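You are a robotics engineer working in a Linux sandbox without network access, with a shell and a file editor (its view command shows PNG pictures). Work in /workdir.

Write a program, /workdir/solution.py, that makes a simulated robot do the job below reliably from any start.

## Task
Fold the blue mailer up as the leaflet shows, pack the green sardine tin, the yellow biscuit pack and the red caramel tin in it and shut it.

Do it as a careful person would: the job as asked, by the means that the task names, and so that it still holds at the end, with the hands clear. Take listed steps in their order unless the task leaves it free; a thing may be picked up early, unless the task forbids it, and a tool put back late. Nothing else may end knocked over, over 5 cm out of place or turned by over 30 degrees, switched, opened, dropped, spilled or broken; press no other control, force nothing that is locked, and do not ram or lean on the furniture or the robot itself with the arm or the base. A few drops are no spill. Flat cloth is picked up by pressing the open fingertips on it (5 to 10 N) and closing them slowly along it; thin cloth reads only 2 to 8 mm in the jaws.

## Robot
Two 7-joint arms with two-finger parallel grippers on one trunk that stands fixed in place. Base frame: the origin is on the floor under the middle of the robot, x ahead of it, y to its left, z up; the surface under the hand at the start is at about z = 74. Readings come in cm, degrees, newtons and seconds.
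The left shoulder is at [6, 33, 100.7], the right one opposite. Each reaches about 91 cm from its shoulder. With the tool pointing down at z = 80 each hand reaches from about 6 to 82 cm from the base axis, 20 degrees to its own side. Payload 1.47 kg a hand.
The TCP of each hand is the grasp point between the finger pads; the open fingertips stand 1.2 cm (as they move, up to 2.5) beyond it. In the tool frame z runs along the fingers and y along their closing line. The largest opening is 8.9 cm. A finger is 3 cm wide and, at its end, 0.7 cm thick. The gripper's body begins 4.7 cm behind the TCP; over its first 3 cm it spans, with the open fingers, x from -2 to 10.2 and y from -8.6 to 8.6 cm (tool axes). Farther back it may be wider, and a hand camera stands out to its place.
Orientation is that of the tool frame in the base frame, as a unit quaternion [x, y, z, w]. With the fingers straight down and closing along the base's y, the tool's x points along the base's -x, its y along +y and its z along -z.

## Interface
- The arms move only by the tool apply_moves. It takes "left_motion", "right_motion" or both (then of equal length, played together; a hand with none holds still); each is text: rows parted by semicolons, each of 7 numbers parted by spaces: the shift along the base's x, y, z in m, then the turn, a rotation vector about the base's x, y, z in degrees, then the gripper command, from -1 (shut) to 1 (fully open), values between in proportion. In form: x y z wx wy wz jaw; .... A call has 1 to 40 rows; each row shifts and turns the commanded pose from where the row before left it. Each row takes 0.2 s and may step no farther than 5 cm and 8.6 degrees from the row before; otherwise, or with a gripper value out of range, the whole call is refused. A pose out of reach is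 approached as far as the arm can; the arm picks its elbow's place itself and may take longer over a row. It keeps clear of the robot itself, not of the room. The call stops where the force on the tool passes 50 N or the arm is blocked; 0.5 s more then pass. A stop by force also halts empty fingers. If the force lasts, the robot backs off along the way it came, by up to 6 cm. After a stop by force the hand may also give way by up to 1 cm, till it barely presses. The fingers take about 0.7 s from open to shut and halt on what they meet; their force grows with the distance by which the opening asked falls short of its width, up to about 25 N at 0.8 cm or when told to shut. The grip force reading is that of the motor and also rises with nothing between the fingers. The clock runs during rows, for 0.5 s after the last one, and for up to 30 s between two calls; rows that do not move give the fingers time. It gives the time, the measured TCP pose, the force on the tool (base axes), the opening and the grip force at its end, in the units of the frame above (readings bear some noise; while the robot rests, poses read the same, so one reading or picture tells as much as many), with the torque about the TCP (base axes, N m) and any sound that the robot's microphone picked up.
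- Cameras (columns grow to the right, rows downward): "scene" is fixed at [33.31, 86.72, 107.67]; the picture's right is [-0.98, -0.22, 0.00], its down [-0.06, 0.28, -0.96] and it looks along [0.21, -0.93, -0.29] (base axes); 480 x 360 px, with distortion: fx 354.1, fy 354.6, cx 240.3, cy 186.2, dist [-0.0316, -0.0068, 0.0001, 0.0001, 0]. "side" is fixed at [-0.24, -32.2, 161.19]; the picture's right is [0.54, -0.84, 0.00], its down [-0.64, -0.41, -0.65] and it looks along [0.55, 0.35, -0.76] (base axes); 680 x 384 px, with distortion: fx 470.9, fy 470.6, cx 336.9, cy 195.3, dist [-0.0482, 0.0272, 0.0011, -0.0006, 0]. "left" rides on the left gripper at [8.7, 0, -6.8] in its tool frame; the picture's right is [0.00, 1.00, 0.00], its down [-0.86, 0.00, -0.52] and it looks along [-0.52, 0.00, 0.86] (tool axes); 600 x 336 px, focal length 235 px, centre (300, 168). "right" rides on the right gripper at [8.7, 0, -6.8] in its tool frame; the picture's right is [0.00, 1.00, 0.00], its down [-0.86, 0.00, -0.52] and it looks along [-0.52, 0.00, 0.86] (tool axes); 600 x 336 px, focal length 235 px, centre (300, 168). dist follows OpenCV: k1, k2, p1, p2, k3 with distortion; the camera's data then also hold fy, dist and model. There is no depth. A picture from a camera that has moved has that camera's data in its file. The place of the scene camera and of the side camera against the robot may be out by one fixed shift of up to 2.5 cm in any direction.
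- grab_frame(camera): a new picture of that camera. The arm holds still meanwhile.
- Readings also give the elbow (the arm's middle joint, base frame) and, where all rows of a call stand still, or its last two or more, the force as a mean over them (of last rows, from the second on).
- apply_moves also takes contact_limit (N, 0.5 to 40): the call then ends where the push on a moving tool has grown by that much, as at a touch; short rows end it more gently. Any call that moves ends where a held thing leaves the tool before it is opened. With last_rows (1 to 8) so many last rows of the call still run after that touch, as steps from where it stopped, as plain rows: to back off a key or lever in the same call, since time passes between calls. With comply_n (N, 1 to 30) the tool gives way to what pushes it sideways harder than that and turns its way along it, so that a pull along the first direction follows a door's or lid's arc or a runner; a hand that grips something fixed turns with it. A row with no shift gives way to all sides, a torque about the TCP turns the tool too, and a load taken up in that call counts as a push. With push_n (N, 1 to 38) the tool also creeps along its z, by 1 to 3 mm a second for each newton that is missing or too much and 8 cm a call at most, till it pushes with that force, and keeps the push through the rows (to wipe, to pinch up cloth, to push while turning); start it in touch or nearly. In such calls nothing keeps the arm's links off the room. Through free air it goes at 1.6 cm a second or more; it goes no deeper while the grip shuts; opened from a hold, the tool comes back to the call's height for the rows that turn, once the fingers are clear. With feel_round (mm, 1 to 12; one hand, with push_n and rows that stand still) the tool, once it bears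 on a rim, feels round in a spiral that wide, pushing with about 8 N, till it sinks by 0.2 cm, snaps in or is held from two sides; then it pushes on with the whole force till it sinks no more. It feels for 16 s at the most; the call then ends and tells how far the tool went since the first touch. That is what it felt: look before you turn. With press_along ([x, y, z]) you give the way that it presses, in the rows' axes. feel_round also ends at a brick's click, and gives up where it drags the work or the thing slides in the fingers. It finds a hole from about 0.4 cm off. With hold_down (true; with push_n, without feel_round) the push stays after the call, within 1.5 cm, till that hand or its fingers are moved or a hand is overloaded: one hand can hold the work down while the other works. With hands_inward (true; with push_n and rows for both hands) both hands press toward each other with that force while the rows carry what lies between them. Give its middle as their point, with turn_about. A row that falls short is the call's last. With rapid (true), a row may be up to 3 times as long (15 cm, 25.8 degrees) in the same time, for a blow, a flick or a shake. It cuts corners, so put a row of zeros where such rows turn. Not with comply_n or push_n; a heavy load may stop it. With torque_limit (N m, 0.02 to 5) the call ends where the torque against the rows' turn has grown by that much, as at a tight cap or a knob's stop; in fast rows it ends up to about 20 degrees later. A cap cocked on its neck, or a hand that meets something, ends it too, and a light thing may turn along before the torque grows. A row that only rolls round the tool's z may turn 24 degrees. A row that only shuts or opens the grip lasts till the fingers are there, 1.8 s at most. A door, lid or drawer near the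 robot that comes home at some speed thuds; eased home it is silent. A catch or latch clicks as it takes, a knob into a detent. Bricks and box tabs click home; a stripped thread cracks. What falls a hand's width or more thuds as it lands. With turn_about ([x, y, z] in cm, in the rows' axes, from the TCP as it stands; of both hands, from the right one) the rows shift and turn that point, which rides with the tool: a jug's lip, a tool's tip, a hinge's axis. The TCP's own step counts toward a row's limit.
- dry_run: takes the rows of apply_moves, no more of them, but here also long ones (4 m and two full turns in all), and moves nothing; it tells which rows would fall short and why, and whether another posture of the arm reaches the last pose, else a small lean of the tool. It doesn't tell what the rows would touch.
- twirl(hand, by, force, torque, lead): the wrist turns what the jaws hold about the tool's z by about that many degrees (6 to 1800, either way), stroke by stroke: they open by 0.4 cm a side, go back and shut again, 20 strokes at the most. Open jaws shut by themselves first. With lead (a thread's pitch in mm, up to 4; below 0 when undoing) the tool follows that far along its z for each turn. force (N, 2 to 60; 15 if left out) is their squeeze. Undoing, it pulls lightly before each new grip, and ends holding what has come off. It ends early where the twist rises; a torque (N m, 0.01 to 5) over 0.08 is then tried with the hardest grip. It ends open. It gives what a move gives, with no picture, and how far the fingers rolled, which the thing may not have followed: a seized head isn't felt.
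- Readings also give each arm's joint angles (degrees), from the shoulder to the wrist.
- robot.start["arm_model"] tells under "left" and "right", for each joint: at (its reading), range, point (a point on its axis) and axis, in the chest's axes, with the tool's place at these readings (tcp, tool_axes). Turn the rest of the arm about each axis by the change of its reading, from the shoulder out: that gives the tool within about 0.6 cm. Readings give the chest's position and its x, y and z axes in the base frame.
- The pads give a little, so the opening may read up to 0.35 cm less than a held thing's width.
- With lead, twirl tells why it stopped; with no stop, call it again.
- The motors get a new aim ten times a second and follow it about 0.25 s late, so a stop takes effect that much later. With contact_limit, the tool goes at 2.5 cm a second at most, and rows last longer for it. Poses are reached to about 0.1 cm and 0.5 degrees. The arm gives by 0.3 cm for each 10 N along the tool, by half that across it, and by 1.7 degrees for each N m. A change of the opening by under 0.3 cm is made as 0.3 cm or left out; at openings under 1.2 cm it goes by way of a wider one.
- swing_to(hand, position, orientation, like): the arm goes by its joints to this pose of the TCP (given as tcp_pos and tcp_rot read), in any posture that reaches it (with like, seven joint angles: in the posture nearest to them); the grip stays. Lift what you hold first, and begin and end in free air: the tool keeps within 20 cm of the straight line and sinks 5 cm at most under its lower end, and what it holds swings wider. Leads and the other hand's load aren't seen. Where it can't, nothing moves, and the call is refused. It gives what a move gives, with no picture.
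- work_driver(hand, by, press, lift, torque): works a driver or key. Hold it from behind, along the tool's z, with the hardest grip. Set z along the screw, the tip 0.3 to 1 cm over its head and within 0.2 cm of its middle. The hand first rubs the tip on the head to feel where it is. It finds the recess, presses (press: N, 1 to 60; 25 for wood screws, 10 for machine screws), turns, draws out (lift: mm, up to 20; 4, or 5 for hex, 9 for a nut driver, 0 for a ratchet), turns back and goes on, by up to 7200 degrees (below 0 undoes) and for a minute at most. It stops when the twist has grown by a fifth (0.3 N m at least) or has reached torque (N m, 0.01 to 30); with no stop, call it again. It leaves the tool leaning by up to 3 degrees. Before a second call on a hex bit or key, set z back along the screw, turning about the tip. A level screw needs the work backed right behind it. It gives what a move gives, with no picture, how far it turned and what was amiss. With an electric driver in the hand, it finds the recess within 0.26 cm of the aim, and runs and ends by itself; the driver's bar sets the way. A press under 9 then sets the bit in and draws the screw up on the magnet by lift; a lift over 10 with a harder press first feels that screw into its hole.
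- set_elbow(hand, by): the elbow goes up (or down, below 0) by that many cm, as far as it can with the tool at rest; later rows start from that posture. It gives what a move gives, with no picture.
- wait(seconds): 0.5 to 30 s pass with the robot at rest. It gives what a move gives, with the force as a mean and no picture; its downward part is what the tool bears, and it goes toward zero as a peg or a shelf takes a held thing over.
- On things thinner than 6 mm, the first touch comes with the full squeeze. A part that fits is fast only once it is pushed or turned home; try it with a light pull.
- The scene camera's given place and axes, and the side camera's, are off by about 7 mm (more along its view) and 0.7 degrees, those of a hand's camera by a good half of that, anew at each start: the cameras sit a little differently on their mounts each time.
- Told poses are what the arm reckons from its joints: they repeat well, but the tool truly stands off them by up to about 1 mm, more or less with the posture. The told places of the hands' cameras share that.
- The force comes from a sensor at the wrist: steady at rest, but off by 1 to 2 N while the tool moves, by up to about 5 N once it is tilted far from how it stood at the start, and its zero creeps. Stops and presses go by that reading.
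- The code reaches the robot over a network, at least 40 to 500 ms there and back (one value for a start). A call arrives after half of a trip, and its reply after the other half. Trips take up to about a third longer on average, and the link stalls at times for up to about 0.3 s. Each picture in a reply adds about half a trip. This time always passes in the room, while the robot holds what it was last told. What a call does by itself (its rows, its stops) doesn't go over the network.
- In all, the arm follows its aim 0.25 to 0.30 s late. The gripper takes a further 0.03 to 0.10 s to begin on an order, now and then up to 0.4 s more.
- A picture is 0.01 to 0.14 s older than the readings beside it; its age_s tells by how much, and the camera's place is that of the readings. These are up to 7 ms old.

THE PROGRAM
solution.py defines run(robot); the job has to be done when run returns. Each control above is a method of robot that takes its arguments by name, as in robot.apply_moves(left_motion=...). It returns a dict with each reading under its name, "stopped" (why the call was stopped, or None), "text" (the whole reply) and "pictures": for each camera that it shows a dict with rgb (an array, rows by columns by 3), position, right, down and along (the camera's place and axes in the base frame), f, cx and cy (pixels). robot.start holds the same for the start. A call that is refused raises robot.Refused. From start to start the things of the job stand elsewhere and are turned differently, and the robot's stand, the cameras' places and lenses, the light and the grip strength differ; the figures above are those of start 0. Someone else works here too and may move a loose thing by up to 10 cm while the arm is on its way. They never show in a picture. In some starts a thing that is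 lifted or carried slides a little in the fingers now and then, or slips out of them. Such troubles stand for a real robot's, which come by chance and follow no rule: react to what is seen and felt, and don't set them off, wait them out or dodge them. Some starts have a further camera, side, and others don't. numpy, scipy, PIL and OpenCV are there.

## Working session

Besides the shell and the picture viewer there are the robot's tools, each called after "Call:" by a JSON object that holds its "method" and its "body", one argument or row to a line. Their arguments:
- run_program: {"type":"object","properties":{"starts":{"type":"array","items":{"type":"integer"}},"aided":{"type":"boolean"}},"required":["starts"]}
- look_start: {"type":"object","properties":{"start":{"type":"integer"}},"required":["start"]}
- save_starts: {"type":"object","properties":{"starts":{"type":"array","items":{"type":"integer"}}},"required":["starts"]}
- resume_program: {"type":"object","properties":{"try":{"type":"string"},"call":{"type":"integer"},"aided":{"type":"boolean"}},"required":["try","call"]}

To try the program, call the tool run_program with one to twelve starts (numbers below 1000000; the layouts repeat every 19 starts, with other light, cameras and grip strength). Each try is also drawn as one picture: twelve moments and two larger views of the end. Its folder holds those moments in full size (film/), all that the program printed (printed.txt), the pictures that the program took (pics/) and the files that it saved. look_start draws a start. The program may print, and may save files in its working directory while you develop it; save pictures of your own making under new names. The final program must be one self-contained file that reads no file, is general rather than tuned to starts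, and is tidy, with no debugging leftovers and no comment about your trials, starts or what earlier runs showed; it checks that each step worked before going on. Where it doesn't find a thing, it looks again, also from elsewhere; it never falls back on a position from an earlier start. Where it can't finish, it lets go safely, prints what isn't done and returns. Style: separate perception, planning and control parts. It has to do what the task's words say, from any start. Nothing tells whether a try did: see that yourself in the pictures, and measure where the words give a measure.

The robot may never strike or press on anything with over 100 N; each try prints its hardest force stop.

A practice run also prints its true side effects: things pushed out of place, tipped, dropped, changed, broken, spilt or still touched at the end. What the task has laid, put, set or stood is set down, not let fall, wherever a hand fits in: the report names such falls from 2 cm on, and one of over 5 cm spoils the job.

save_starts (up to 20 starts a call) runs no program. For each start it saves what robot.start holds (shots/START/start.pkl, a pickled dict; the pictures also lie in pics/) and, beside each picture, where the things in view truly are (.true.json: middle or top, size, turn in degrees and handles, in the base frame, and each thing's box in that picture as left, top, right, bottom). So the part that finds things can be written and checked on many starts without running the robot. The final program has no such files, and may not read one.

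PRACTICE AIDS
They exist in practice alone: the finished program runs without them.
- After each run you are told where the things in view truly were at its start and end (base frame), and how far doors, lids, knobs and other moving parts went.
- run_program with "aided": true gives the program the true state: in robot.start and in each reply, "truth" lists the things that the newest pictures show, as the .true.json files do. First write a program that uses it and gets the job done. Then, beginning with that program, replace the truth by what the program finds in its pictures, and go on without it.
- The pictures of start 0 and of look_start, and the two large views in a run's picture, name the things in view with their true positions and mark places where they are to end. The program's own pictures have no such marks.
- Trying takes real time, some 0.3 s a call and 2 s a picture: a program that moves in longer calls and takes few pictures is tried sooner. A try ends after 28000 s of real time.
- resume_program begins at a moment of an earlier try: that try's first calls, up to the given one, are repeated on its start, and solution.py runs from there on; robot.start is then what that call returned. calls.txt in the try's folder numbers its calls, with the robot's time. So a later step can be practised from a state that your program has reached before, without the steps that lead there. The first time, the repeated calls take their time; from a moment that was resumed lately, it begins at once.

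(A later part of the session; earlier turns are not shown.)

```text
truly, at the start (base frame, cm): blue mailer middle [38.5, 15.3, 74.1], turned -113.0 degrees; green sardine tin middle [56.5, -39.9, 76.0], turned 23.0 degrees; blue mailer inside top [38.9, 15.2, 74.3], turned -113.0 degrees; yellow biscuit pack middle [52.7, -31.2, 76.0], turned 23.0 degrees; red caramel tin middle [49.1, -22.6, 76.0], turned 23.0 degrees; blue mailer back wall middle [48.1, 11.2, 74.1], turned to -0.0 degrees (shut 90.0, open 0.0); blue mailer right back ear middle [42.5, -1.1, 74.1], turned to 0.0 degrees (shut 90.0, open 0.0); blue mailer lid middle [57.4, 7.1, 74.1], turned to 0.0 degrees (shut 90.0, open 0.0); blue mailer left back ear middle [53.3, 23.6, 74.1], turned to 0.0 degrees (shut 90.0, open 0.0); blue mailer right outer wall middle [32.7, 1.9, 74.1], turned to 0.0 degrees (shut 90.0, open 0.0); blue mailer left outer wall middle [44.3, 28.7, 74.1], turned to 0.0 degrees (shut 90.0, open 0.0); blue mailer front wall middle [29.0, 19.5, 74.1], turned to 0.0 degrees (shut 90.0, open 0.0); blue mailer right lid wing middle [52.5, -4.4, 74.1], turned to 0.0 degrees (shut 90.0, open 0.0); blue mailer left lid wing middle [62.5, 18.6, 74.1], turned to 0.0 degrees (shut 90.0, open 0.0); blue mailer right wall top middle [31.1, -1.8, 74.1], turned to 0.0 degrees (shut 90.0, open 0.0); blue mailer left wall top middle [45.9, 32.5, 74.1], turned to 0.0 degrees (shut 90.0, open 0.0)
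truly, at the end (base frame, cm): blue mailer middle [47.3, 19.4, 74.1], turned -96.0 degrees; green sardine tin middle [47.1, 14.2, 75.3], turned 174.0 degrees; blue mailer inside top [47.7, 19.4, 74.3], turned -96.0 degrees; yellow biscuit pack middle [47.9, 25.5, 75.3], turned 172.0 degrees; red caramel tin middle [47.5, 19.8, 75.3], turned 37.0 degrees; goods board middle [52.6, -30.7, 74.5], turned 23.0 degrees; blue mailer right wall top middle [46.2, 8.9, 81.7], turned to 86.3 degrees (shut 90.0, open 0.0); blue mailer left wall top middle [48.5, 29.8, 81.7], turned to 79.4 degrees (shut 90.0, open 0.0); blue mailer left front ear middle [44.8, 30.2, 77.8], turned to 89.6 degrees (shut 90.0, open 0.0); blue mailer right outer wall middle [46.2, 8.6, 77.9], turned to 89.7 degrees (shut 90.0, open 0.0); blue mailer right front ear middle [42.6, 9.3, 77.8], turned to 89.6 degrees (shut 90.0, open 0.0); blue mailer left outer wall middle [48.5, 30.2, 77.9], turned to 89.7 degrees (shut 90.0, open 0.0); blue mailer right inner wall middle [46.2, 9.3, 78.0], turned to 93.2 degrees (shut 90.0, open 0.0); blue mailer right lid wing middle [46.4, 9.9, 78.6], turned to 92.4 degrees (shut 90.0, open 0.0); blue mailer left inner wall middle [48.4, 29.5, 78.1], turned to 99.9 degrees (shut 90.0, open 0.0); blue mailer right back ear middle [49.7, 8.6, 77.7], turned to 89.6 degrees (shut 90.0, open 0.0)
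truly, parts that move: blue mailer back wall turns from 90 (shut) to 0 (open) degrees: -0 at the start, -0 to 91 on the way, 91 at the end; blue mailer right back ear turns from 90 (shut) to 0 (open) degrees: 0 at the start, -5.3 to 148.8 on the way, 89.6 at the end; blue mailer lid turns from 90 (shut) to 0 (open) degrees: 0 at the start, -9.3 to 90.9 on the way, 90.8 at the end; blue mailer left back ear turns from 90 (shut) to 0 (open) degrees: 0 at the start, -5.3 to 151.4 on the way, 89.6 at the end; blue mailer right outer wall turns from 90 (shut) to 0 (open) degrees: 0 at the start, 0 to 90.4 on the way, 89.7 at the end; blue mailer left outer wall turns from 90 (shut) to 0 (open) degrees: 0 at the start, 0 to 90.4 on the way, 89.7 at the end; blue mailer front wall turns from 90 (shut) to 0 (open) degrees: 0 at the start, 0 to 136.8 on the way, 89.3 at the end; blue mailer right lid wing turns from 90 (shut) to 0 (open) degrees: 0 at the start, -16.5 to 164.3 on the way, 92.4 at the end
The mailer is folded, packed and shut.

start 58: the program ran to its end; ended at 1104 s after 463 calls; force stops 0; side effects: none; picture: runs/088_start58/film.png
truly, at the start (base frame, cm): blue mailer middle [34.1, 29.2, 74.1], turned -95.0 degrees; green sardine tin middle [55.8, -9.6, 76.0], turned 99.0 degrees; blue mailer inside top [34.5, 29.1, 74.3], turned -95.0 degrees; yellow biscuit pack middle [46.4, -11.1, 76.0], turned 99.0 degrees; red caramel tin middle [37.2, -12.5, 76.0], turned 99.0 degrees; blue mailer left lid wing middle [55.8, 39.9, 74.2], turned to 0.0 degrees (shut 90.0, open 0.0); blue mailer left back ear middle [45.5, 41.8, 74.1], turned to 0.0 degrees (shut 90.0, open 0.0); blue mailer lid middle [54.7, 27.4, 74.1], turned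 to 0.0 degrees (shut 90.0, open 0.0); blue mailer back wall middle [44.5, 28.3, 74.1], turned to 0.0 degrees (shut 90.0, open 0.0); goods board middle [45.9, -11.1, 74.5], turned 99.0 degrees; blue mailer left outer wall middle [35.4, 43.7, 74.1], turned to 0.0 degrees (shut 90.0, open 0.0); blue mailer tuck flap middle [64.5, 26.6, 74.2], turned to -0.0 degrees (shut 90.0, open 0.0); blue mailer left wall top middle [35.7, 47.8, 74.1], turned to 0.0 degrees (shut 90.0, open 0.0); blue mailer right inner wall middle [32.2, 6.5, 74.1], turned to 0.0 degrees (shut 90.0, open 0.0); blue mailer left inner wall middle [36.1, 51.8, 74.1], turned to 0.0 degrees (shut 90.0, open 0.0); blue mailer right lid wing middle [53.7, 14.9, 74.1], turned to 0.0 degrees (shut 90.0, open 0.0)
truly, at the end (base frame, cm): blue mailer middle [47.4, 18.7, 74.1], turned -96.0 degrees; green sardine tin middle [47.3, 13.9, 75.3], turned -12.0 degrees; blue mailer inside top [47.8, 18.7, 74.3], turned -96.0 degrees; yellow biscuit pack middle [48.1, 24.9, 75.3], turned -5.0 degrees; red caramel tin middle [47.7, 19.5, 75.3], turned 93.0 degrees; goods board middle [46.0, -11.1, 74.5], turned 99.0 degrees; blue mailer right wall top middle [46.4, 8.3, 81.7], turned to 87.2 degrees (shut 90.0, open 0.0); blue mailer left wall top middle [48.4, 29.2, 81.7], turned to 79.3 degrees (shut 90.0, open 0.0); blue mailer left front ear middle [44.8, 29.6, 77.8], turned to 89.6 degrees (shut 90.0, open 0.0); blue mailer right outer wall middle [46.3, 7.9, 77.9], turned to 89.6 degrees (shut 90.0, open 0.0); blue mailer right front ear middle [42.7, 8.6, 77.8], turned to 89.6 degrees (shut 90.0, open 0.0); blue mailer left outer wall middle [48.4, 29.5, 77.9], turned to 89.7 degrees (shut 90.0, open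 0.0); blue mailer right inner wall middle [46.4, 8.7, 78.0], turned to 92.2 degrees (shut 90.0, open 0.0); blue mailer right lid wing middle [46.5, 9.2, 78.7], turned to 92.3 degrees (shut 90.0, open 0.0); blue mailer left inner wall middle [48.4, 28.8, 78.1], turned to 100.0 degrees (shut 90.0, open 0.0); blue mailer right back ear middle [49.9, 7.9, 77.7], turned to 89.6 degrees (shut 90.0, open 0.0)
truly, parts that move: blue mailer left lid wing turns from 90 (shut) to 0 (open) degrees: 0 at the start, -1.1 to 165.7 on the way, 93.7 at the end; blue mailer left back ear turns from 90 (shut) to 0 (open) degrees: 0 at the start, -5.2 to 150.6 on the way, 89.6 at the end; blue mailer lid turns from 90 (shut) to 0 (open) degrees: 0 at the start, -8.2 to 89.6 on the way, 89.6 at the end; blue mailer back wall turns from 90 (shut) to 0 (open) degrees: 0 at the start, 0 to 91 on the way, 91 at the end; blue mailer left outer wall turns from 90 (shut) to 0 (open) degrees: 0 at the start, 0 to 90.4 on the way, 89.7 at the end; blue mailer tuck flap turns from 90 (shut) to 0 (open) degrees: -0 at the start, -0.1 to 113.4 on the way, 90.1 at the end; blue mailer left wall top turns from 90 (shut) to 0 (open) degrees: 0 at the start, 0 to 80.7 on the way, 79.3 at the end; blue mailer right inner wall turns from 90 (shut) to 0 (open) degrees: 0 at the start, 0 to 138 on the way, 92.2 at the end
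The mailer is folded, packed and shut.

start 65: the program ran to its end; ended at 1027 s after 451 calls; force stops 0; side effects: none; picture: runs/088_start65/film.png
truly, at the start (base frame, cm): blue mailer middle [48.8, 22.8, 74.1], turned -125.0 degrees; green sardine tin middle [59.4, -20.6, 76.0], turned 138.0 degrees; blue mailer inside top [49.1, 22.5, 74.3], turned -125.0 degrees; yellow biscuit pack middle [53.0, -27.6, 76.0], turned 138.0 degrees; red caramel tin middle [46.7, -34.5, 76.0], turned 138.0 degrees; goods board middle [52.7, -28.0, 74.5], turned 138.0 degrees; blue mailer right outer wall middle [40.4, 10.8, 74.1], turned to -0.0 degrees (shut 90.0, open 0.0); blue mailer back wall middle [57.3, 16.8, 74.1], turned to -0.0 degrees (shut 90.0, open 0.0); blue mailer front wall middle [40.3, 28.7, 74.1], turned to 0.0 degrees (shut 90.0, open 0.0); blue mailer right back ear middle [49.4, 5.8, 74.1], turned to 0.0 degrees (shut 90.0, open 0.0); blue mailer right front ear middle [32.6, 17.6, 74.1], turned to -0.0 degrees (shut 90.0, open 0.0); blue mailer right wall top middle [38.0, 7.5, 74.1], turned to 0.0 degrees (shut 90.0, open 0.0); blue mailer right lid wing middle [58.5, 0.6, 74.1], turned to 0.0 degrees (shut 90.0, open 0.0); blue mailer right inner wall middle [35.7, 4.2, 74.1], turned to 0.0 degrees (shut 90.0, open 0.0); blue mailer left outer wall middle [57.2, 34.7, 74.1], turned to 0.0 degrees (shut 90.0, open 0.0); blue mailer lid middle [65.7, 10.9, 74.1], turned to 0.0 degrees (shut 90.0, open 0.0)
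truly, at the end (base frame, cm): blue mailer middle [47.4, 19.3, 74.1], turned -96.0 degrees; green sardine tin middle [47.2, 13.9, 75.3], turned 174.0 degrees; blue mailer inside top [47.8, 19.2, 74.3], turned -96.0 degrees; yellow biscuit pack middle [47.7, 25.0, 75.3], turned 171.0 degrees; red caramel tin middle [47.4, 19.5, 75.3], turned 172.0 degrees; goods board middle [52.7, -28.0, 74.5], turned 138.0 degrees; blue mailer right wall top middle [46.3, 8.8, 81.7], turned to 85.8 degrees (shut 90.0, open 0.0); blue mailer left wall top middle [48.4, 29.7, 81.7], turned to 79.5 degrees (shut 90.0, open 0.0); blue mailer left front ear middle [44.7, 30.1, 77.8], turned to 89.6 degrees (shut 90.0, open 0.0); blue mailer right outer wall middle [46.3, 8.5, 77.9], turned to 89.7 degrees (shut 90.0, open 0.0); blue mailer right front ear middle [42.7, 9.2, 77.8], turned to 89.6 degrees (shut 90.0, open 0.0); blue mailer right inner wall middle [46.4, 9.2, 78.0], turned to 93.7 degrees (shut 90.0, open 0.0); blue mailer left outer wall middle [48.4, 30.1, 77.9], turned to 89.7 degrees (shut 90.0, open 0.0); blue mailer right lid wing middle [46.5, 9.7, 78.7], turned to 92.3 degrees (shut 90.0, open 0.0); blue mailer right back ear middle [49.9, 8.5, 77.7], turned to 89.6 degrees (shut 90.0, open 0.0); blue mailer left inner wall middle [48.4, 29.4, 78.1], turned to 99.9 degrees (shut 90.0, open 0.0)
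truly, parts that move: blue mailer right outer wall turns from 90 (shut) to 0 (open) degrees: -0 at the start, -0 to 90.4 on the way, 89.7 at the end; blue mailer back wall turns from 90 (shut) to 0 (open) degrees: -0 at the start, -0 to 91 on the way, 91 at the end; blue mailer front wall turns from 90 (shut) to 0 (open) degrees: 0 at the start, 0 to 136.4 on the way, 89.3 at the end; blue mailer right back ear turns from 90 (shut) to 0 (open) degrees: 0 at the start, -5.1 to 147.3 on the way, 89.6 at the end; blue mailer right front ear turns from 90 (shut) to 0 (open) degrees: -0 at the start, -3.5 to 149.2 on the way, 89.6 at the end; blue mailer right wall top turns from 90 (shut) to 0 (open) degrees: 0 at the start, -1.1 to 87.9 on the way, 85.8 at the end; blue mailer right lid wing turns from 90 (shut) to 0 (open) degrees: 0 at the start, -18.7 to 163.5 on the way, 92.3 at the end; blue mailer right inner wall turns from 90 (shut) to 0 (open) degrees: 0 at the start, 0 to 136.1 on the way, 93.7 at the end
The mailer is folded, packed and shut.

start 67: the program ran to its end; ended at 1166 s after 475 calls; force stops 0; side effects: none; picture: runs/088_start67/film.png
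truly, at the start (base frame, cm): blue mailer middle [42.2, 24.0, 74.1], turned -114.0 degrees; green sardine tin middle [36.0, -12.2, 76.0], turned 176.0 degrees; blue mailer inside top [42.5, 23.8, 74.3], turned -114.0 degrees; yellow biscuit pack middle [35.3, -21.6, 76.0], turned 176.0 degrees; red caramel tin middle [34.6, -30.9, 76.0], turned 176.0 degrees; blue mailer back wall middle [51.6, 19.7, 74.1], turned to -0.0 degrees (shut 90.0, open 0.0); blue mailer right outer wall middle [36.1, 10.7, 74.1], turned to 0.0 degrees (shut 90.0, open 0.0); blue mailer front wall middle [32.7, 28.2, 74.1], turned to 0.0 degrees (shut 90.0, open 0.0); blue mailer right back ear middle [46.0, 7.4, 74.1], turned to 0.0 degrees (shut 90.0, open 0.0); blue mailer right wall top middle [34.5, 6.9, 74.1], turned to 0.0 degrees (shut 90.0, open 0.0); blue mailer right front ear middle [27.2, 15.9, 74.1], turned to -0.0 degrees (shut 90.0, open 0.0); goods board middle [35.3, -22.1, 74.5], turned 176.0 degrees; blue mailer left outer wall middle [48.2, 37.3, 74.1], turned to 0.0 degrees (shut 90.0, open 0.0); blue mailer right inner wall middle [32.8, 3.3, 74.1], turned to 0.0 degrees (shut 90.0, open 0.0); blue mailer left back ear middle [57.1, 32.1, 74.1], turned to 0.0 degrees (shut 90.0, open 0.0); blue mailer lid middle [61.0, 15.5, 74.1], turned to 0.0 degrees (shut 90.0, open 0.0)
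truly, at the end (base frame, cm): blue mailer middle [47.2, 19.3, 74.1], turned -96.0 degrees; green sardine tin middle [47.5, 13.9, 75.3], turned 175.0 degrees; blue mailer inside top [47.6, 19.2, 74.3], turned -96.0 degrees; yellow biscuit pack middle [48.1, 24.9, 75.3], turned 173.0 degrees; red caramel tin middle [48.3, 19.3, 75.3], turned -179.0 degrees; goods board middle [35.3, -22.1, 74.5], turned 176.0 degrees; blue mailer right wall top middle [46.2, 8.8, 81.7], turned to 85.2 degrees (shut 90.0, open 0.0); blue mailer left wall top middle [48.3, 29.7, 81.7], turned to 79.4 degrees (shut 90.0, open 0.0); blue mailer right outer wall middle [46.2, 8.5, 77.9], turned to 89.7 degrees (shut 90.0, open 0.0); blue mailer right front ear middle [42.5, 9.2, 77.8], turned to 89.6 degrees (shut 90.0, open 0.0); blue mailer left front ear middle [44.6, 30.1, 77.8], turned to 89.6 degrees (shut 90.0, open 0.0); blue mailer right inner wall middle [46.2, 9.2, 78.0], turned to 94.2 degrees (shut 90.0, open 0.0); blue mailer right lid wing middle [46.3, 9.8, 78.6], turned to 93.7 degrees (shut 90.0, open 0.0); blue mailer left outer wall middle [48.3, 30.1, 77.9], turned to 89.7 degrees (shut 90.0, open 0.0); blue mailer right back ear middle [49.7, 8.4, 77.7], turned to 89.6 degrees (shut 90.0, open 0.0); blue mailer left inner wall middle [48.3, 29.3, 78.1], turned to 99.9 degrees (shut 90.0, open 0.0)
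truly, parts that move: blue mailer back wall turns from 90 (shut) to 0 (open) degrees: -0 at the start, -0 to 91 on the way, 91 at the end; blue mailer right outer wall turns from 90 (shut) to 0 (open) degrees: 0 at the start, 0 to 90.4 on the way, 89.7 at the end; blue mailer front wall turns from 90 (shut) to 0 (open) degrees: 0 at the start, 0 to 136.6 on the way, 89.3 at the end; blue mailer right back ear turns from 90 (shut) to 0 (open) degrees: 0 at the start, -4.8 to 153 on the way, 89.6 at the end; blue mailer right wall top turns from 90 (shut) to 0 (open) degrees: 0 at the start, -1 to 87.9 on the way, 85.2 at the end; blue mailer right front ear turns from 90 (shut) to 0 (open) degrees: -0 at the start, -3.8 to 150.7 on the way, 89.6 at the end; blue mailer left outer wall turns from 90 (shut) to 0 (open) degrees: 0 at the start, 0 to 90.4 on the way, 89.7 at the end; blue mailer right inner wall turns from 90 (shut) to 0 (open) degrees: 0 at the start, 0 to 138.7 on the way, 94.2 at the end
The mailer is folded, packed and shut.
```

```bash
cd /workdir; ./S 088 | cut -c1-220; for r in runs/088_*; do echo -n "$(basename $r | cut -c5-) "; grep -E "lock_side" $r/log.txt | grep -E "\((1[01]\.[0-9]|12\.[0-9]|9\.[0-9]),-?[0-9.]*,(1[01]\.[0-9]|7\.[0-9]|6\.[0-9]|4\.[0-9])\)" | grep -oE "[lr][oti]=[0-9]+|^#|TOUCH|LEFT" | tr '\n' ' '; echo " clicks $(grep -c click $r/log.txt) $(grep -o click $r/log.txt | wc -l)"; done
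```

```text
088_start49: survey:0 ffront:19 fback:72 pright:114 pleft:155 lright:199 lleft:234 plfor:260 ksardine:271 kbiscuit:302 kcaramel:333 flid:375 shutlid:421 end:444  t=991 real=2060
088_start50: survey:0 ffront:19 fback:62 pright:104 pleft:145 lright:189 lleft:226 plfor:252 ksardine:263 kbiscuit:294 kcaramel:325 flid:368 shutlid:416 end:439  t=1044 real=2173
088_start51: survey:0 ffront:19 fback:62 pright:104 pleft:145 lright:189 lleft:223 plfor:248 ksardine:259 kbiscuit:290 kcaramel:321 flid:357 shutlid:403 end:426  t=922 real=1977
088_start52: survey:0 ffront:19 fback:63 pright:107 pleft:148 lright:192 lleft:226 plfor:251 ksardine:262 kbiscuit:293 kcaramel:324 flid:372 shutlid:418 end:441  t=1065 real=2156
088_start53: survey:0 ffront:19 fback:62 pright:106 pleft:147 lright:191 lleft:227 plfor:252 ksardine:263 kbiscuit:308 kcaramel:339 flid:395 shutlid:441 end:464  t=1020 real=2090
088_start54: survey:0 ffront:19 fback:72 pright:114 pleft:155 lright:199 lleft:236 plfor:262 ksardine:273 kbiscuit:304 kcaramel:360 flid:402 shutlid:448 end:471  t=1117 real=2250
088_start55: survey:0 ffront:19 fback:72 pright:116 pleft:157 lright:201 lleft:233 plfor:257 ksardine:268 kbiscuit:299 kcaramel:330 flid:372 shutlid:418 end:441  t=952 real=1991
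088_start56: survey:0 ffront:19 fback:86 pright:128 pleft:169 lright:213 lleft:247 plfor:273 ksardine:284 kbiscuit:316 kcaramel:347 flid:383 shutlid:429 end:452  t=984 real=2098
088_start57: survey:0 ffront:19 fback:72 pright:114 pleft:155 lright:199 lleft:236 plfor:261 ksardine:272 kbiscuit:303 kcaramel:334 flid:370 shutlid:416 end:439  t=991 real=2051
088_start58: survey:0 ffront:19 fback:63 pright:105 pleft:146 lright:190 lleft:231 plfor:256 ksardine:267 kbiscuit:301 kcaramel:351 flid:393 shutlid:440 end:463  t=1104 real=2245
088_start65: survey:0 ffront:19 fback:72 pright:116 pleft:157 lright:201 lleft:241 plfor:267 ksardine:278 kbiscuit:309 kcaramel:340 flid:382 shutlid:428 end:451  t=1027 real=2113
088_start67: survey:0 ffront:19 fback:72 pright:123 pleft:172 lright:216 lleft:252 plfor:277 ksardine:288 kbiscuit:319 kcaramel:350 flid:406 shutlid:452 end:475  t=1166 real=2371
start49 # ro=90 rt=7 ri=28 # rt=20 ri=67 # rt=22 ri=137 # lo=90 lt=7 li=31 # lt=18 li=71 # lt=20 li=137  clicks 2 4
start50 # ro=90 rt=6 ri=29 # rt=19 ri=70 # rt=23 ri=136 # lo=90 lt=9 li=28 # lt=22 li=65 # lt=24 li=135  clicks 2 4
start51 # ro=90 rt=6 ri=29 # rt=18 ri=70 # rt=20 ri=137 # lo=90 lt=10 li=28 # lt=27 li=61 # li=134  clicks 2 4
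start52 # ro=90 rt=6 ri=28 # rt=20 ri=68 # rt=24 ri=135 # lo=90 lt=9 li=28 # lt=22 li=66 # li=136  clicks 2 4
start53 # ro=90 rt=7 ri=30 # rt=19 ri=69 # rt=21 ri=137 # lo=90 lt=10 li=28 # lt=28 li=60 # lt=25 li=135  clicks 2 4
start54 # ro=90 rt=7 ri=30 # rt=18 ri=70 # ri=138 # lo=90 lt=10 li=26 # lt=31 li=57 # lt=28 li=133  clicks 2 4
start55 # ro=90 rt=7 ri=29 # rt=19 ri=69 # ri=137 # lo=90 lt=6 li=31 # lt=16 li=73 # lt=18 li=138  clicks 2 4
start56 # ro=90 rt=7 ri=29 # rt=20 ri=69 # rt=22 ri=136 # lo=90 lt=10 li=28 # lt=26 li=62 # lt=24 li=135  clicks 2 4
start57 # ro=90 rt=7 ri=30 # rt=18 ri=70 # rt=23 ri=136 # lo=90 lt=9 li=28 # lt=21 li=67 # li=136  clicks 2 4
start58 # ro=90 rt=6 ri=30 # rt=16 ri=72 # rt=18 ri=138 # rt=51 ri=125 # lo=90 lt=8 li=29 # lt=20 li=68 # li=137  clicks 2 4
start65 # ro=90 rt=6 ri=30 # rt=16 ri=73 # rt=22 ri=136 # lo=26 rt=52 ri=124 # lo=90 lt=10 li=28 # lt=24 li=64 # li=135  clicks 2 4
start67 # ro=90 rt=7 ri=31 # rt=15 ri=74 # ri=139 # lo=90 lt=9 li=28 # lt=20 li=68 # lt=22 li=136  clicks 2 4
```

```bash
cd /workdir; ./V 088_start58 209 231 135; echo; ./V 088_start67 123 160 110 | grep -v "^#.*hold" | head -44
```

```text
#209 lock_s r:(10.5,.1,4.7) f(-2,0,-2) w1.16 l:f(1,-2,14) | rt=51 ri=125 box(44.0,29.7,74.8) y-99 t4 
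#210 lock_s r:(10.4,.2,1.9) f(0,0,5) w1.68 l:f(-6,-2,15) | lo=25 rt=46 box(44.1,29.7,74.1) y-99 t0 
#211 lock_s r:(10.7,.2,1.7) f(4,0,4) w1.04 l:f(-4,-2,15) | rt=56 ri=122 
#212 lock_s r:(10.7,.2,1.4) f(3,0,9) w0.93 l:f(-4,-2,15) | rt=59 ri=120 
#213 lock_s r:(10.7,.2,1.2) f(2,-1,9) w0.96 l:f(-4,-2,14)
#214 lock_s r:(10.7,.2,1.0) f(1,1,8) w0.96 l:f(-4,-2,15)
#215 lock_s r:(10.7,.2,.9) f(1,0,11) w0.96 l:f(-4,-2,14)
#216 lock_s r:(10.7,.2,.8) f(3,-1,15) w0.96 l:f(-4,-2,14)
#217 lock_s r:(10.7,.2,.8) f(2,-1,18) w0.96 l:f(-4,-2,14) | rt=61 ri=118 
#218 lock_s r:(10.7,.2,.8) f(1,-1,21) w0.93 l:f(-4,-2,14)
#219 lock_s r:(10.7,.2,.7) f(1,0,24) w0.93 l:f(-4,-2,14) | rt=66 ri=114 
#220 lock_s r:(10.7,.2,.7) f(3,-2,28) w0.93 l:f(-3,-1,14) | rt=68 ri=112 
#221 lock_s r:(10.7,.2,.7) f(2,-1,31) w0.93 l:f(-3,-2,16)
#222 lock_s r:(10.7,.2,.7) f(4,-1,36) w0.93 l:f(-3,-2,15) | rt=70 ri=110 
#223 lock_s r:(10.7,.2,.7) f(0,0,37) w0.96 l:f(-3,-2,16)
#224 lock_s r:(10.6,.2,.6) f(2,0,41) w0.96 l:f(-3,-2,15)
#225 lock_s r:(10.7,.2,.5) f(2,-1,43) w0.93 l:f(-3,-2,15) | rt=88 ri=93 !! heard: click, click
#226 lock_s r:(10.5,-.0,1.5) f(0,-1,0) w4.00 l:f(-3,-2,14) | ri=91 
#227 lock_r r:(10.5,.0,13.0) f(0,0,-1) w4.00 l:f(-2,-2,15)
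#228 lock_r r:(25.9,-10.0,22.1) f(0,-1,0) w4.00 l:f(-2,-2,15) | lo=24 
#229 lock_r l:(10.9,-.3,10.4) f(-1,-1,0) w6.44 | L=-2 box(44.4,29.9,74.1) y-100 t0 !! r3 LEFT
#230 lock_r l:(11.1,.0,13.0) f(-1,-1,0) w6.44
#231 lock_r l:(26.0,-10.0,21.9) f(-1,-1,0) w6.44
==== lock_left_side at #231 t=607 real=1495

#123 fold_b r:(26.4,-10.7,21.0) f(0,-1,0)
==== prepare_right_side at #123 t=352 real=740
 station (41.3,28.0,-78.3) -> (43.0,31.0,-104.0) 0.2s
#129 make_w r:(40.5,-11.7,26.0) f(0,-1,0) q[29,-20,2,130,1,71,120]
#132 look r:(21.9,-8.0,26.0) f(0,-1,0) q[62,6,0,103,0,72,-119] l:f(-2,-2,10)
 fit#133 0.70 n128 err(-.14,-.07) -0.1 F 79/90 (0.1s)
#134 fold_e r:(27.0,-10.0,22.7) f(0,0,0) q[72,-22,-4,150,115,6,149] l:f(-1,-2,10)
#135 fold_e r:(14.8,-10.4,1.7) f(0,-1,0) w0.00 l:f(-3,-1,9)
#136 fold_e r:(7.0,-2.7,1.7) f(1,0,0) w0.00 l:f(0,-1,10) | rfe=151 
#137 fold_e l:f(0,-2,10)
#138 fold_e r:(15.0,-2.0,2.1) f(0,-1,0) w0.00 l:f(0,-1,10) | rfe=87 
#139 fold_e r:(14.7,10.9,1.7) f(-1,0,0) w0.00 l:f(0,-1,10)
#140 fold_e r:(6.8,3.3,1.7) f(0,-1,0) w0.00 l:f(0,-1,9) | B=74 rbe=148 box(43.3,31.0,74.1) y-104 t0 
#141 fold_e l:f(0,-1,10)
#142 fold_e r:(14.9,2.0,2.0) f(0,0,0) w0.00 l:f(0,-2,10) | rbe=85 
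#143 fold_e r:(26.0,-9.9,22.1) f(0,0,0) w0.00 l:f(0,-1,9)
#144 look r:(22.0,-8.0,24.8) f(0,-1,0) q[58,6,4,102,0,72,-119] l:f(0,-2,11)
 fit#145 0.64 n121 err(-.11,-.02) -0.1 F 74/90 rfe 82/87 rbe 64/85 (0.2s)
#146 fold_e r:(26.0,-10.0,21.9) f(-1,0,0) q[71,-22,-4,150,114,7,150] l:f(-1,-1,10)
#147 fold_e r:(14.7,11.0,1.7) f(0,0,0) w0.00 l:f(0,-1,9)
#148 fold_e r:(6.7,3.6,1.7) f(0,-1,0) w0.00 l:f(0,-1,10) | B=71 rbe=153 
#149 fold_e l:f(0,0,10)
#150 fold_e r:(15.1,2.0,1.9) f(0,-1,0) w0.00 l:f(0,0,9) | rbe=90 
#151 fold_e r:(26.1,-9.9,22.1) f(0,0,0) w0.00 l:f(-1,-3,14)
#152 look r:(22.0,-8.0,24.8) f(0,-1,0) q[61,6,1,102,0,72,-119] l:f(0,-1,10)
 fit#153 0.67 n157 err(-.12,-.10) 0.1 F 74/90 rfe 88/87 rbe 85/90 (0.2s)
#154 pry_up r:(26.0,-10.0,21.4) f(0,-1,0) q[37,-5,24,121,4,60,-106] l:f(0,0,10)
#155 pry_up r:(23.5,.0,12.2) f(0,-1,0) w7.00 l:f(-1,0,8)
#156 pry_up r:(23.5,.0,1.0) f(0,-1,0) w7.00 l:f(-3,-1,12)
#157 pry_up r:(23.6,.0,.3) f(0,-1,0) w7.00 l:f(-3,0,10) | !! r5 TOUCH
#158 pry_up r:(22.6,.1,.3) f(8,0,2) w7.20 l:f(2,-2,11)
#159 pry_up r:(22.5,.1,1.1) f(7,0,0) w7.15 l:f(4,-2,9) | rt=3 ri=3 
#160 pry_up r:(22.4,.1,2.0) f(7,1,0) w7.15 l:f(3,-1,10) | rt=6 ri=6 
```

```bash
cd /workdir; for r in runs/077_* runs/079_* runs/088_*; do echo -n "$(basename $r): "; grep -B1 "click" $r/log.txt | grep -v "^--" | grep -oE " [lr]:\([^)]*\) f\([^)]*\)|click" | sed -E 's/ ([lr]):\([^)]*\) f\([^,]*,[^,]*,([^)]*)\)/\1\2/' | tr '\n' ' ' | sed 's/click click/CC;/g'; echo; done; ./V 088_start58 203 210 150;  ./V 088_start65 214 222 150
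```

```text
077_start39: r22 r27 CC; l19 l22 CC; 
077_start40: r40 r41 CC; l15 l17 CC; 
077_start41: r5 r4 CC; l16 l19 CC; 
077_start42: r38 r42 CC; l20 l25 CC; 
077_start43: r33 r3 CC; l17 l21 CC; 
077_start44: r43 r46 CC; l24 l29 CC; 
077_start45: r21 r25 CC; l18 l20 CC; 
077_start46: r23 r26 CC; l38 l43 CC; 
077_start47: r35 r3 CC; l18 l28 CC; 
077_start48: r35 r4 CC; l19 l19 CC; 
079_start103: r22 r26 CC; l19 l23 CC; 
079_start105: r36 r38 CC; l18 l15 CC; 
079_start107: r33 r2 CC; l19 l23 CC; 
088_start49: r29 r32 CC; l26 l34 CC; 
088_start50: r38 r40 CC; l20 l24 CC; 
088_start51: r26 r27 CC; l17 l20 CC; 
088_start52: r23 r27 CC; l19 l22 CC; 
088_start53: r37 r36 CC; l17 l21 CC; 
088_start54: r38 r2 CC; l17 l19 CC; 
088_start55: r19 r22 CC; l17 l19 CC; 
088_start56: r22 r26 CC; l20 l25 CC; 
088_start57: r38 r4 CC; l18 l24 CC; 
088_start58: r41 r43 CC; l20 l22 CC; 
088_start65: r38 r40 CC; l21 l26 CC; 
088_start67: r36 r4 CC; l16 l20 CC; 
#203 lock_s r:(12.4,.0,10.8) f(1,0,0) l:f(-2,-2,15) | rfe=90 rbe=90 ro=90 rt=6 ri=30 
#204 lock_s r:(9.4,.0,7.0) f(1,0,2) w8.53 l:f(-2,-2,14) | rt=16 ri=72 
#205 lock_s r:(10.1,-.1,4.5) f(-7,0,0) w2.09 l:f(-5,-2,15) | rt=18 ri=138 
#207 lock_s r:(10.2,.1,3.5) f(-3,1,0) w1.80 l:f(-2,-2,14) | lo=28 rt=38 ri=129 !! r7 TOUCH
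#208 lock_s r:(10.3,.0,3.7) f(-4,1,-1) w2.41 l:f(-2,-2,14) | rt=32 ri=132 
#209 lock_s r:(10.5,.1,4.7) f(-2,0,-2) w1.16 l:f(1,-2,14) | rt=51 ri=125 box(44.0,29.7,74.8) y-99 t4 
#210 lock_s r:(10.4,.2,1.9) f(0,0,5) w1.68 l:f(-6,-2,15) | lo=25 rt=46 box(44.1,29.7,74.1) y-99 t0 
#214 lock_s r:(12.3,.1,10.9) f(1,-1,0) l:f(-1,-2,15) | rfe=90 rbe=90 ro=90 rt=6 ri=30 
#215 lock_s r:(9.3,.0,7.0) f(0,0,1) w8.53 l:f(-1,-2,15) | rt=16 ri=73 
#216 lock_s r:(10.1,-.1,4.5) f(-7,0,1) w2.01 l:f(-3,-2,15) | rt=22 ri=136 
#218 lock_s r:(10.2,.1,3.7) f(-4,1,1) w1.71 l:f(-1,-2,16) | rt=40 ri=129 !! r6 TOUCH
#219 lock_s r:(10.5,-.0,3.7) f(-6,1,-1) w2.29 l:f(-2,-2,15)
#220 lock_s r:(10.6,.0,4.7) f(-6,2,-3) w1.15 l:f(-1,-2,15) | lo=26 rt=52 ri=124 box(44.0,29.6,75.0) y-100 t4 
#221 lock_s r:(10.7,.0,1.6) f(-1,0,3) w1.64 l:f(-8,-2,15) | lbe=81 lo=22 rt=48 box(44.0,29.6,74.2) y-100 t0 
#222 lock_s r:(10.8,.0,1.5) f(2,0,1) w1.08 l:f(-4,-2,15) | rt=55 
```

```bash
cd /workdir; ./V 088_start53 263 308 120 | grep -E "sar|bis|car|LEFT|thud|MISS" | grep -v "good#.*err" | head -14; echo; ./V 088_start54 304 360 120 | grep -E "sar\(|bis\(|car\(|LEFT|thud|MISS|recov|search" | head -16; echo;  ./V 088_start58 301 351 120 | grep -E "sar\(|bis\(|car\(|LEFT|thud|MISS|recov|search" | head -16
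```

```text
==== pack_sardine_tin at #263 t=627 real=1527
 good#269 car MISS
#272 pick r:(34.0,-12.3,1.7) f(0,0,-2) w5.60 | sar(34.0,-12.3,2.4) y172 t0 
#273 pick r:(34.0,-12.4,5.1) f(0,0,-1) w5.60 | sar(34.0,-12.4,5.7) y172 t0 
#274 pick r:(31.2,-10.3,5.0) f(0,0,0) w5.08 | sar(33.7,-11.9,2.0) y175 t0 !! r4 LEFT
 good#283 car MISS
#287 pick r:(33.7,-11.9,5.1) f(0,0,-1) w5.60 | sar(33.7,-12.0,5.6) y175 t0 
#288 pick r:(24.0,-5.1,5.1) f(0,0,-2) w5.60 | sar(24.1,-5.1,5.6) y90 t0 
#290 set_do r:(2.0,-2.5,10.5) f(0,0,-1) w5.60 | sar(2.0,-2.5,11.1) y90 t0 
#293 set_do r:(2.1,-.0,10.5) f(0,0,-1) w5.60 | sar(2.1,.0,11.1) y90 t0 
#294 set_do r:(2.0,-.0,3.9) f(0,0,-1) w5.60 | sar(2.1,.0,4.4) y90 t0 
#295 set_do r:(2.0,.0,.7) f(1,-1,1) w5.60 | sar(2.1,.0,1.3) y90 t0 !! r12 TOUCH
#302 push_a r:(2.7,.2,1.0) f(0,0,0) w0.00 | sar(6.7,.1,1.3) y90 t0 
==== pack_biscuit_pack at #308 t=700 real=1605

#314 pick r:(54.9,12.3,5.1) f(0,0,0) w4.89 | bis(54.9,12.3,5.6) y30 t0 
#315 pick r:(23.9,-5.1,5.1) f(0,0,0) w4.89 | bis(23.9,-5.0,5.6) y89 t0 
#317 set_do r:(16.5,-3.8,10.5) f(0,0,0) w4.56 | bis(21.5,-3.9,1.0) y89 t0 !! r7 LEFT
 good#325 bis MISS
 good#325 bis MISS
#329 search r:(24.0,-10.0,22.8) f(0,1,0) q[43,-12,2,126,0,66,-130]
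 good#333 car MISS
 good#335 car MISS
#339 pick r:(21.5,-3.7,5.0) f(0,1,0) w4.83 | bis(21.5,-3.8,5.6) y89 t0 
#340 pick r:(24.1,-5.0,5.0) f(0,0,0) w4.83 | bis(24.0,-5.1,5.5) y90 t0 
#342 set_do r:(-1.7,-2.4,10.6) f(0,0,0) w4.83 | bis(-1.8,-2.5,11.1) y90 t0 
#345 set_do r:(-1.6,-.1,10.5) f(1,0,0) w4.83 | bis(-1.7,-.1,11.0) y90 t0 
#346 set_do r:(-1.7,-.1,3.8) f(0,0,0) w4.83 | bis(-1.7,-.1,4.3) y90 t0 
#347 set_do r:(-1.7,-.1,.8) f(0,0,0) w4.83 | bis(-1.7,-.1,1.3) y90 t0 !! r12 TOUCH
#354 push_a r:(-3.3,.1,1.0) f(0,0,0) w0.00 | bis(-7.1,-.2,1.3) y90 t0 

#311 pick r:(29.6,6.1,5.1) f(0,0,-1) w4.84 | bis(29.7,6.2,5.7) y13 t0 
#312 pick r:(27.5,-3.2,5.0) f(0,0,0) w4.55 | bis(29.0,3.5,2.0) y18 t0 !! r5 LEFT
#315 search r:(24.0,-10.0,23.3) f(0,0,0) q[50,-18,-1,131,0,67,-125]
#320 make_r r:(28.6,5.8,2.9) f(0,-2,5) w0.00 | bis(28.7,5.9,2.0) y17 t0 
#330 pick r:(28.7,5.9,5.1) f(0,0,-1) w4.84 | bis(28.7,6.0,5.6) y17 t0 
#331 pick r:(24.0,-5.0,5.0) f(0,0,-1) w4.84 | bis(24.0,-5.0,5.5) y90 t0 
#333 set_do r:(-1.8,-2.5,10.5) f(0,0,-1) w4.84 | bis(-1.7,-2.6,11.1) y91 t0 
#336 set_do r:(-1.8,-.1,10.5) f(0,0,-1) w4.84 | bis(-1.8,-.1,11.1) y91 t0 
#337 set_do r:(-1.7,-.1,3.8) f(0,0,0) w4.84 | bis(-1.8,-.1,4.3) y91 t0 
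#338 set_do r:(-1.8,-.0,.8) f(0,0,0) w4.84 | bis(-1.8,-.1,1.3) y91 t0 !! r12 TOUCH
#345 push_a r:(-3.2,.1,1.0) f(1,0,0) w0.00 | bis(-7.0,.1,1.3) y90 t0 
```

```bash
cd /workdir; rm -rf /tmp/src_089; cp -r src /tmp/src_089; cat src/*.py > solution.py; python3 -c "import ast;ast.parse(open('solution.py').read())"; python3 -m pyflakes solution.py 2>&1 | head; grep -nE "truth|open\(|pickle|log\(" solution.py; wc solution.py
```

```text
python3.13: No module named pyflakes
522:    edges = np.nan_to_num(sum(grain(table_map(view, np.log(channel + 30), xs, ys, height + GOOD_HEIGHT))
547:        wood = np.where(near_blue, np.nan, np.log(np.maximum(view.rgb[..., 0] - view.rgb[..., 2], 0) + 10))
  2183  11869 102446 solution.py
```

Call:
{"method": "run_program", "body": {
  "starts": [110,111,112,113,114,115,116,117,118,119]
}}

```text
start 110: the program ran to its end; ended at 914 s after 435 calls; force stops 0; side effects: none; picture: runs/089_start110/film.png
truly, at the start (base frame, cm): blue mailer middle [42.5, 24.6, 74.1], turned -64.0 degrees; green sardine tin middle [31.9, -13.4, 76.0], turned -103.0 degrees; blue mailer inside top [42.9, 24.7, 74.3], turned -64.0 degrees; yellow biscuit pack middle [41.1, -15.6, 76.0], turned -103.0 degrees; red caramel tin middle [50.2, -17.7, 76.0], turned -103.0 degrees; goods board middle [41.6, -15.7, 74.5], turned -103.0 degrees; blue mailer back wall middle [51.9, 29.1, 74.1], turned to -0.0 degrees (shut 90.0, open 0.0); blue mailer lid middle [61.1, 33.6, 74.1], turned to 0.0 degrees (shut 90.0, open 0.0); blue mailer left lid wing middle [55.6, 44.9, 74.1], turned to 0.0 degrees (shut 90.0, open 0.0); blue mailer left back ear middle [45.8, 41.2, 74.1], turned to 0.0 degrees (shut 90.0, open 0.0); blue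 mailer right lid wing middle [66.6, 22.3, 74.1], turned to 0.0 degrees (shut 90.0, open 0.0); blue mailer tuck flap middle [69.9, 37.9, 74.1], turned to -0.0 degrees (shut 90.0, open 0.0); blue mailer right back ear middle [57.6, 16.9, 74.1], turned to 0.0 degrees (shut 90.0, open 0.0); blue mailer right inner wall middle [52.4, 4.1, 74.1], turned to 0.0 degrees (shut 90.0, open 0.0); blue mailer left outer wall middle [36.1, 37.7, 74.1], turned to 0.0 degrees (shut 90.0, open 0.0); blue mailer right front ear middle [39.2, 7.9, 74.1], turned to -0.0 degrees (shut 90.0, open 0.0)
truly, at the end (base frame, cm): blue mailer middle [47.5, 19.2, 74.1], turned -96.0 degrees; green sardine tin middle [47.2, 13.9, 75.3], turned -12.0 degrees; blue mailer inside top [47.9, 19.2, 74.3], turned -96.0 degrees; yellow biscuit pack middle [48.2, 24.8, 75.3], turned 0.0 degrees; red caramel tin middle [47.4, 19.5, 75.3], turned -109.0 degrees; goods board middle [41.6, -15.7, 74.5], turned -103.0 degrees; blue mailer right wall top middle [46.5, 8.8, 81.7], turned to 81.1 degrees (shut 90.0, open 0.0); blue mailer left wall top middle [48.5, 29.7, 81.7], turned to 78.9 degrees (shut 90.0, open 0.0); blue mailer left front ear middle [44.8, 30.1, 77.8], turned to 89.6 degrees (shut 90.0, open 0.0); blue mailer right outer wall middle [46.4, 8.4, 77.9], turned to 89.7 degrees (shut 90.0, open 0.0); blue mailer left outer wall middle [48.5, 30.0, 77.9], turned to 89.7 degrees (shut 90.0, open 0.0); blue mailer right inner wall middle [46.5, 9.1, 78.1], turned to 98.3 degrees (shut 90.0, open 0.0); blue mailer right lid wing middle [46.6, 9.7, 78.6], turned to 91.6 degrees (shut 90.0, open 0.0); blue mailer left inner wall middle [48.5, 29.3, 78.1], turned to 100.4 degrees (shut 90.0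, open 0.0); blue mailer left lid wing middle [48.5, 28.8, 78.6], turned to 90.9 degrees (shut 90.0, open 0.0); blue mailer left back ear middle [52.0, 29.4, 77.7], turned to 89.6 degrees (shut 90.0, open 0.0)
truly, parts that move: blue mailer back wall turns from 90 (shut) to 0 (open) degrees: -0 at the start, -0 to 91 on the way, 91 at the end; blue mailer lid turns from 90 (shut) to 0 (open) degrees: 0 at the start, -9.5 to 91 on the way, 91 at the end; blue mailer left lid wing turns from 90 (shut) to 0 (open) degrees: 0 at the start, -1.2 to 161.7 on the way, 90.9 at the end; blue mailer left back ear turns from 90 (shut) to 0 (open) degrees: 0 at the start, -4.8 to 150.6 on the way, 89.6 at the end; blue mailer right lid wing turns from 90 (shut) to 0 (open) degrees: 0 at the start, -15 to 163.2 on the way, 91.6 at the end; blue mailer tuck flap turns from 90 (shut) to 0 (open) degrees: -0 at the start, -0.1 to 114.3 on the way, 88.7 at the end; blue mailer right back ear turns from 90 (shut) to 0 (open) degrees: 0 at the start, -4.8 to 147.1 on the way, 89.6 at the end; blue mailer right inner wall turns from 90 (shut) to 0 (open) degrees: 0 at the start, 0 to 136.2 on the way, 98.3 at the end
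The mailer is folded, packed and shut.

start 111: the program ran to its end; ended at 1078 s after 466 calls; force stops 0; side effects: none; picture: runs/089_start111/film.png
truly, at the start (base frame, cm): blue mailer middle [40.2, 12.4, 74.1], turned -122.0 degrees; green sardine tin middle [62.7, -32.9, 76.0], turned 114.0 degrees; blue mailer inside top [40.5, 12.2, 74.3], turned -122.0 degrees; yellow biscuit pack middle [54.0, -36.9, 76.0], turned 114.0 degrees; red caramel tin middle [45.6, -40.7, 76.0], turned 114.0 degrees; goods board middle [53.6, -37.1, 74.5], turned 114.0 degrees; blue mailer right lid wing middle [51.2, -9.2, 74.1], turned to 0.0 degrees (shut 90.0, open 0.0); blue mailer right outer wall middle [32.5, 0.0, 74.1], turned to 0.0 degrees (shut 90.0, open 0.0); blue mailer back wall middle [49.0, 6.9, 74.1], turned to -0.0 degrees (shut 90.0, open 0.0); blue mailer right back ear middle [41.8, -4.5, 74.1], turned to 0.0 degrees (shut 90.0, open 0.0); blue mailer right wall top middle [30.3, -3.5, 74.1], turned to 0.0 degrees (shut 90.0, open 0.0); blue mailer front wall middle [31.3, 17.8, 74.1], turned to 0.0 degrees (shut 90.0, open 0.0); blue mailer right front ear middle [24.3, 6.3, 74.1], turned to -0.0 degrees (shut 90.0, open 0.0); blue mailer right inner wall middle [28.2, -6.9, 74.1], turned to 0.0 degrees (shut 90.0, open 0.0); blue mailer lid middle [57.7, 1.5, 74.1], turned to 0.0 degrees (shut 90.0, open 0.0); blue mailer left outer wall middle [47.9, 24.8, 74.1], turned to 0.0 degrees (shut 90.0, open 0.0)
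truly, at the end (base frame, cm): blue mailer middle [47.2, 19.2, 74.1], turned -96.0 degrees; green sardine tin middle [47.3, 13.8, 75.3], turned 170.0 degrees; blue mailer inside top [47.6, 19.1, 74.3], turned -96.0 degrees; yellow biscuit pack middle [47.8, 25.0, 75.3], turned 176.0 degrees; red caramel tin middle [47.2, 19.4, 75.3], turned 147.0 degrees; goods board middle [53.6, -37.1, 74.5], turned 114.0 degrees; blue mailer right wall top middle [46.2, 8.7, 81.7], turned to 77.8 degrees (shut 90.0, open 0.0); blue mailer left wall top middle [48.2, 29.6, 81.7], turned to 80.3 degrees (shut 90.0, open 0.0); blue mailer left front ear middle [44.6, 30.0, 77.8], turned to 89.6 degrees (shut 90.0, open 0.0); blue mailer right outer wall middle [46.2, 8.4, 77.9], turned to 89.7 degrees (shut 90.0, open 0.0); blue mailer right front ear middle [42.5, 9.1, 77.8], turned to 89.6 degrees (shut 90.0, open 0.0); blue mailer left outer wall middle [48.3, 30.0, 77.9], turned to 89.7 degrees (shut 90.0, open 0.0); blue mailer right inner wall middle [46.2, 9.1, 78.1], turned to 101.5 degrees (shut 90.0, open 0.0); blue mailer left inner wall middle [48.2, 29.3, 78.1], turned to 99.1 degrees (shut 90.0, open 0.0); blue mailer right lid wing middle [46.3, 9.6, 78.6], turned to 91.9 degrees (shut 90.0, open 0.0); blue mailer left lid wing middle [48.2, 28.7, 78.6], turned to 92.5 degrees (shut 90.0, open 0.0)
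truly, parts that move: blue mailer right lid wing turns from 90 (shut) to 0 (open) degrees: 0 at the start, -16.6 to 162.9 on the way, 91.9 at the end; blue mailer right outer wall turns from 90 (shut) to 0 (open) degrees: 0 at the start, -0.1 to 90.4 on the way, 89.7 at the end; blue mailer back wall turns from 90 (shut) to 0 (open) degrees: -0 at the start, -0 to 91 on the way, 91 at the end; blue mailer right back ear turns from 90 (shut) to 0 (open) degrees: 0 at the start, -5.3 to 147.1 on the way, 89.6 at the end; blue mailer right wall top turns from 90 (shut) to 0 (open) degrees: 0 at the start, -1.2 to 80.2 on the way, 77.8 at the end; blue mailer front wall turns from 90 (shut) to 0 (open) degrees: 0 at the start, 0 to 137.3 on the way, 89.3 at the end; blue mailer right front ear turns from 90 (shut) to 0 (open) degrees: -0 at the start, -4.9 to 147.5 on the way, 89.6 at the end; blue mailer right inner wall turns from 90 (shut) to 0 (open) degrees: 0 at the start, 0 to 135.9 on the way, 101.5 at the end
The mailer is folded, packed and shut.

start 112: the program ran to its end; ended at 954 s after 437 calls; force stops 0; side effects: none; picture: runs/089_start112/film.png
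truly, at the start (base frame, cm): blue mailer middle [51.9, 26.6, 74.1], turned -112.0 degrees; green sardine tin middle [37.7, -14.5, 76.0], turned -113.0 degrees; blue mailer inside top [52.3, 26.4, 74.3], turned -112.0 degrees; yellow biscuit pack middle [46.4, -18.3, 76.0], turned -113.0 degrees; red caramel tin middle [55.0, -22.0, 76.0], turned -113.0 degrees; blue mailer front wall middle [42.3, 30.5, 74.1], turned to 0.0 degrees (shut 90.0, open 0.0); goods board middle [46.9, -18.5, 74.5], turned -113.0 degrees; blue mailer right outer wall middle [46.5, 13.0, 74.1], turned to 0.0 degrees (shut 90.0, open 0.0); blue mailer back wall middle [61.6, 22.7, 74.1], turned to -0.0 degrees (shut 90.0, open 0.0); blue mailer right front ear middle [37.4, 17.9, 74.1], turned to -0.0 degrees (shut 90.0, open 0.0); blue mailer left outer wall middle [57.4, 40.1, 74.1], turned to 0.0 degrees (shut 90.0, open 0.0); blue mailer left front ear middle [47.5, 42.9, 74.1], turned to -0.0 degrees (shut 90.0, open 0.0); blue mailer right wall top middle [45.0, 9.2, 74.1], turned to 0.0 degrees (shut 90.0, open 0.0); blue mailer right back ear middle [56.4, 10.2, 74.1], turned to 0.0 degrees (shut 90.0, open 0.0); blue mailer left back ear middle [66.5, 35.3, 74.1], turned to 0.0 degrees (shut 90.0, open 0.0); blue mailer left wall top middle [58.9, 43.9, 74.1], turned to 0.0 degrees (shut 90.0, open 0.0)
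truly, at the end (base frame, cm): blue mailer middle [47.4, 18.9, 74.1], turned -96.0 degrees; green sardine tin middle [47.3, 13.5, 75.3], turned -6.0 degrees; blue mailer inside top [47.8, 18.9, 74.3], turned -96.0 degrees; yellow biscuit pack middle [48.0, 24.9, 75.3], turned -7.0 degrees; red caramel tin middle [47.3, 19.1, 75.3], turned -120.0 degrees; goods board middle [46.9, -18.5, 74.5], turned -113.0 degrees; blue mailer right wall top middle [46.3, 8.5, 81.7], turned to 87.8 degrees (shut 90.0, open 0.0); blue mailer left wall top middle [48.4, 29.4, 81.7], turned to 79.5 degrees (shut 90.0, open 0.0); blue mailer left front ear middle [44.8, 29.8, 77.8], turned to 89.6 degrees (shut 90.0, open 0.0); blue mailer right outer wall middle [46.2, 8.1, 77.9], turned to 89.6 degrees (shut 90.0, open 0.0); blue mailer right front ear middle [42.6, 8.9, 77.8], turned to 89.6 degrees (shut 90.0, open 0.0); blue mailer left outer wall middle [48.5, 29.7, 77.9], turned to 89.7 degrees (shut 90.0, open 0.0); blue mailer right inner wall middle [46.3, 8.8, 78.0], turned to 91.6 degrees (shut 90.0, open 0.0); blue mailer right lid wing middle [46.4, 9.4, 78.6], turned to 92.1 degrees (shut 90.0, open 0.0); blue mailer left inner wall middle [48.4, 29.0, 78.1], turned to 99.8 degrees (shut 90.0, open 0.0); blue mailer left lid wing middle [48.4, 28.5, 78.6], turned to 92.3 degrees (shut 90.0, open 0.0)
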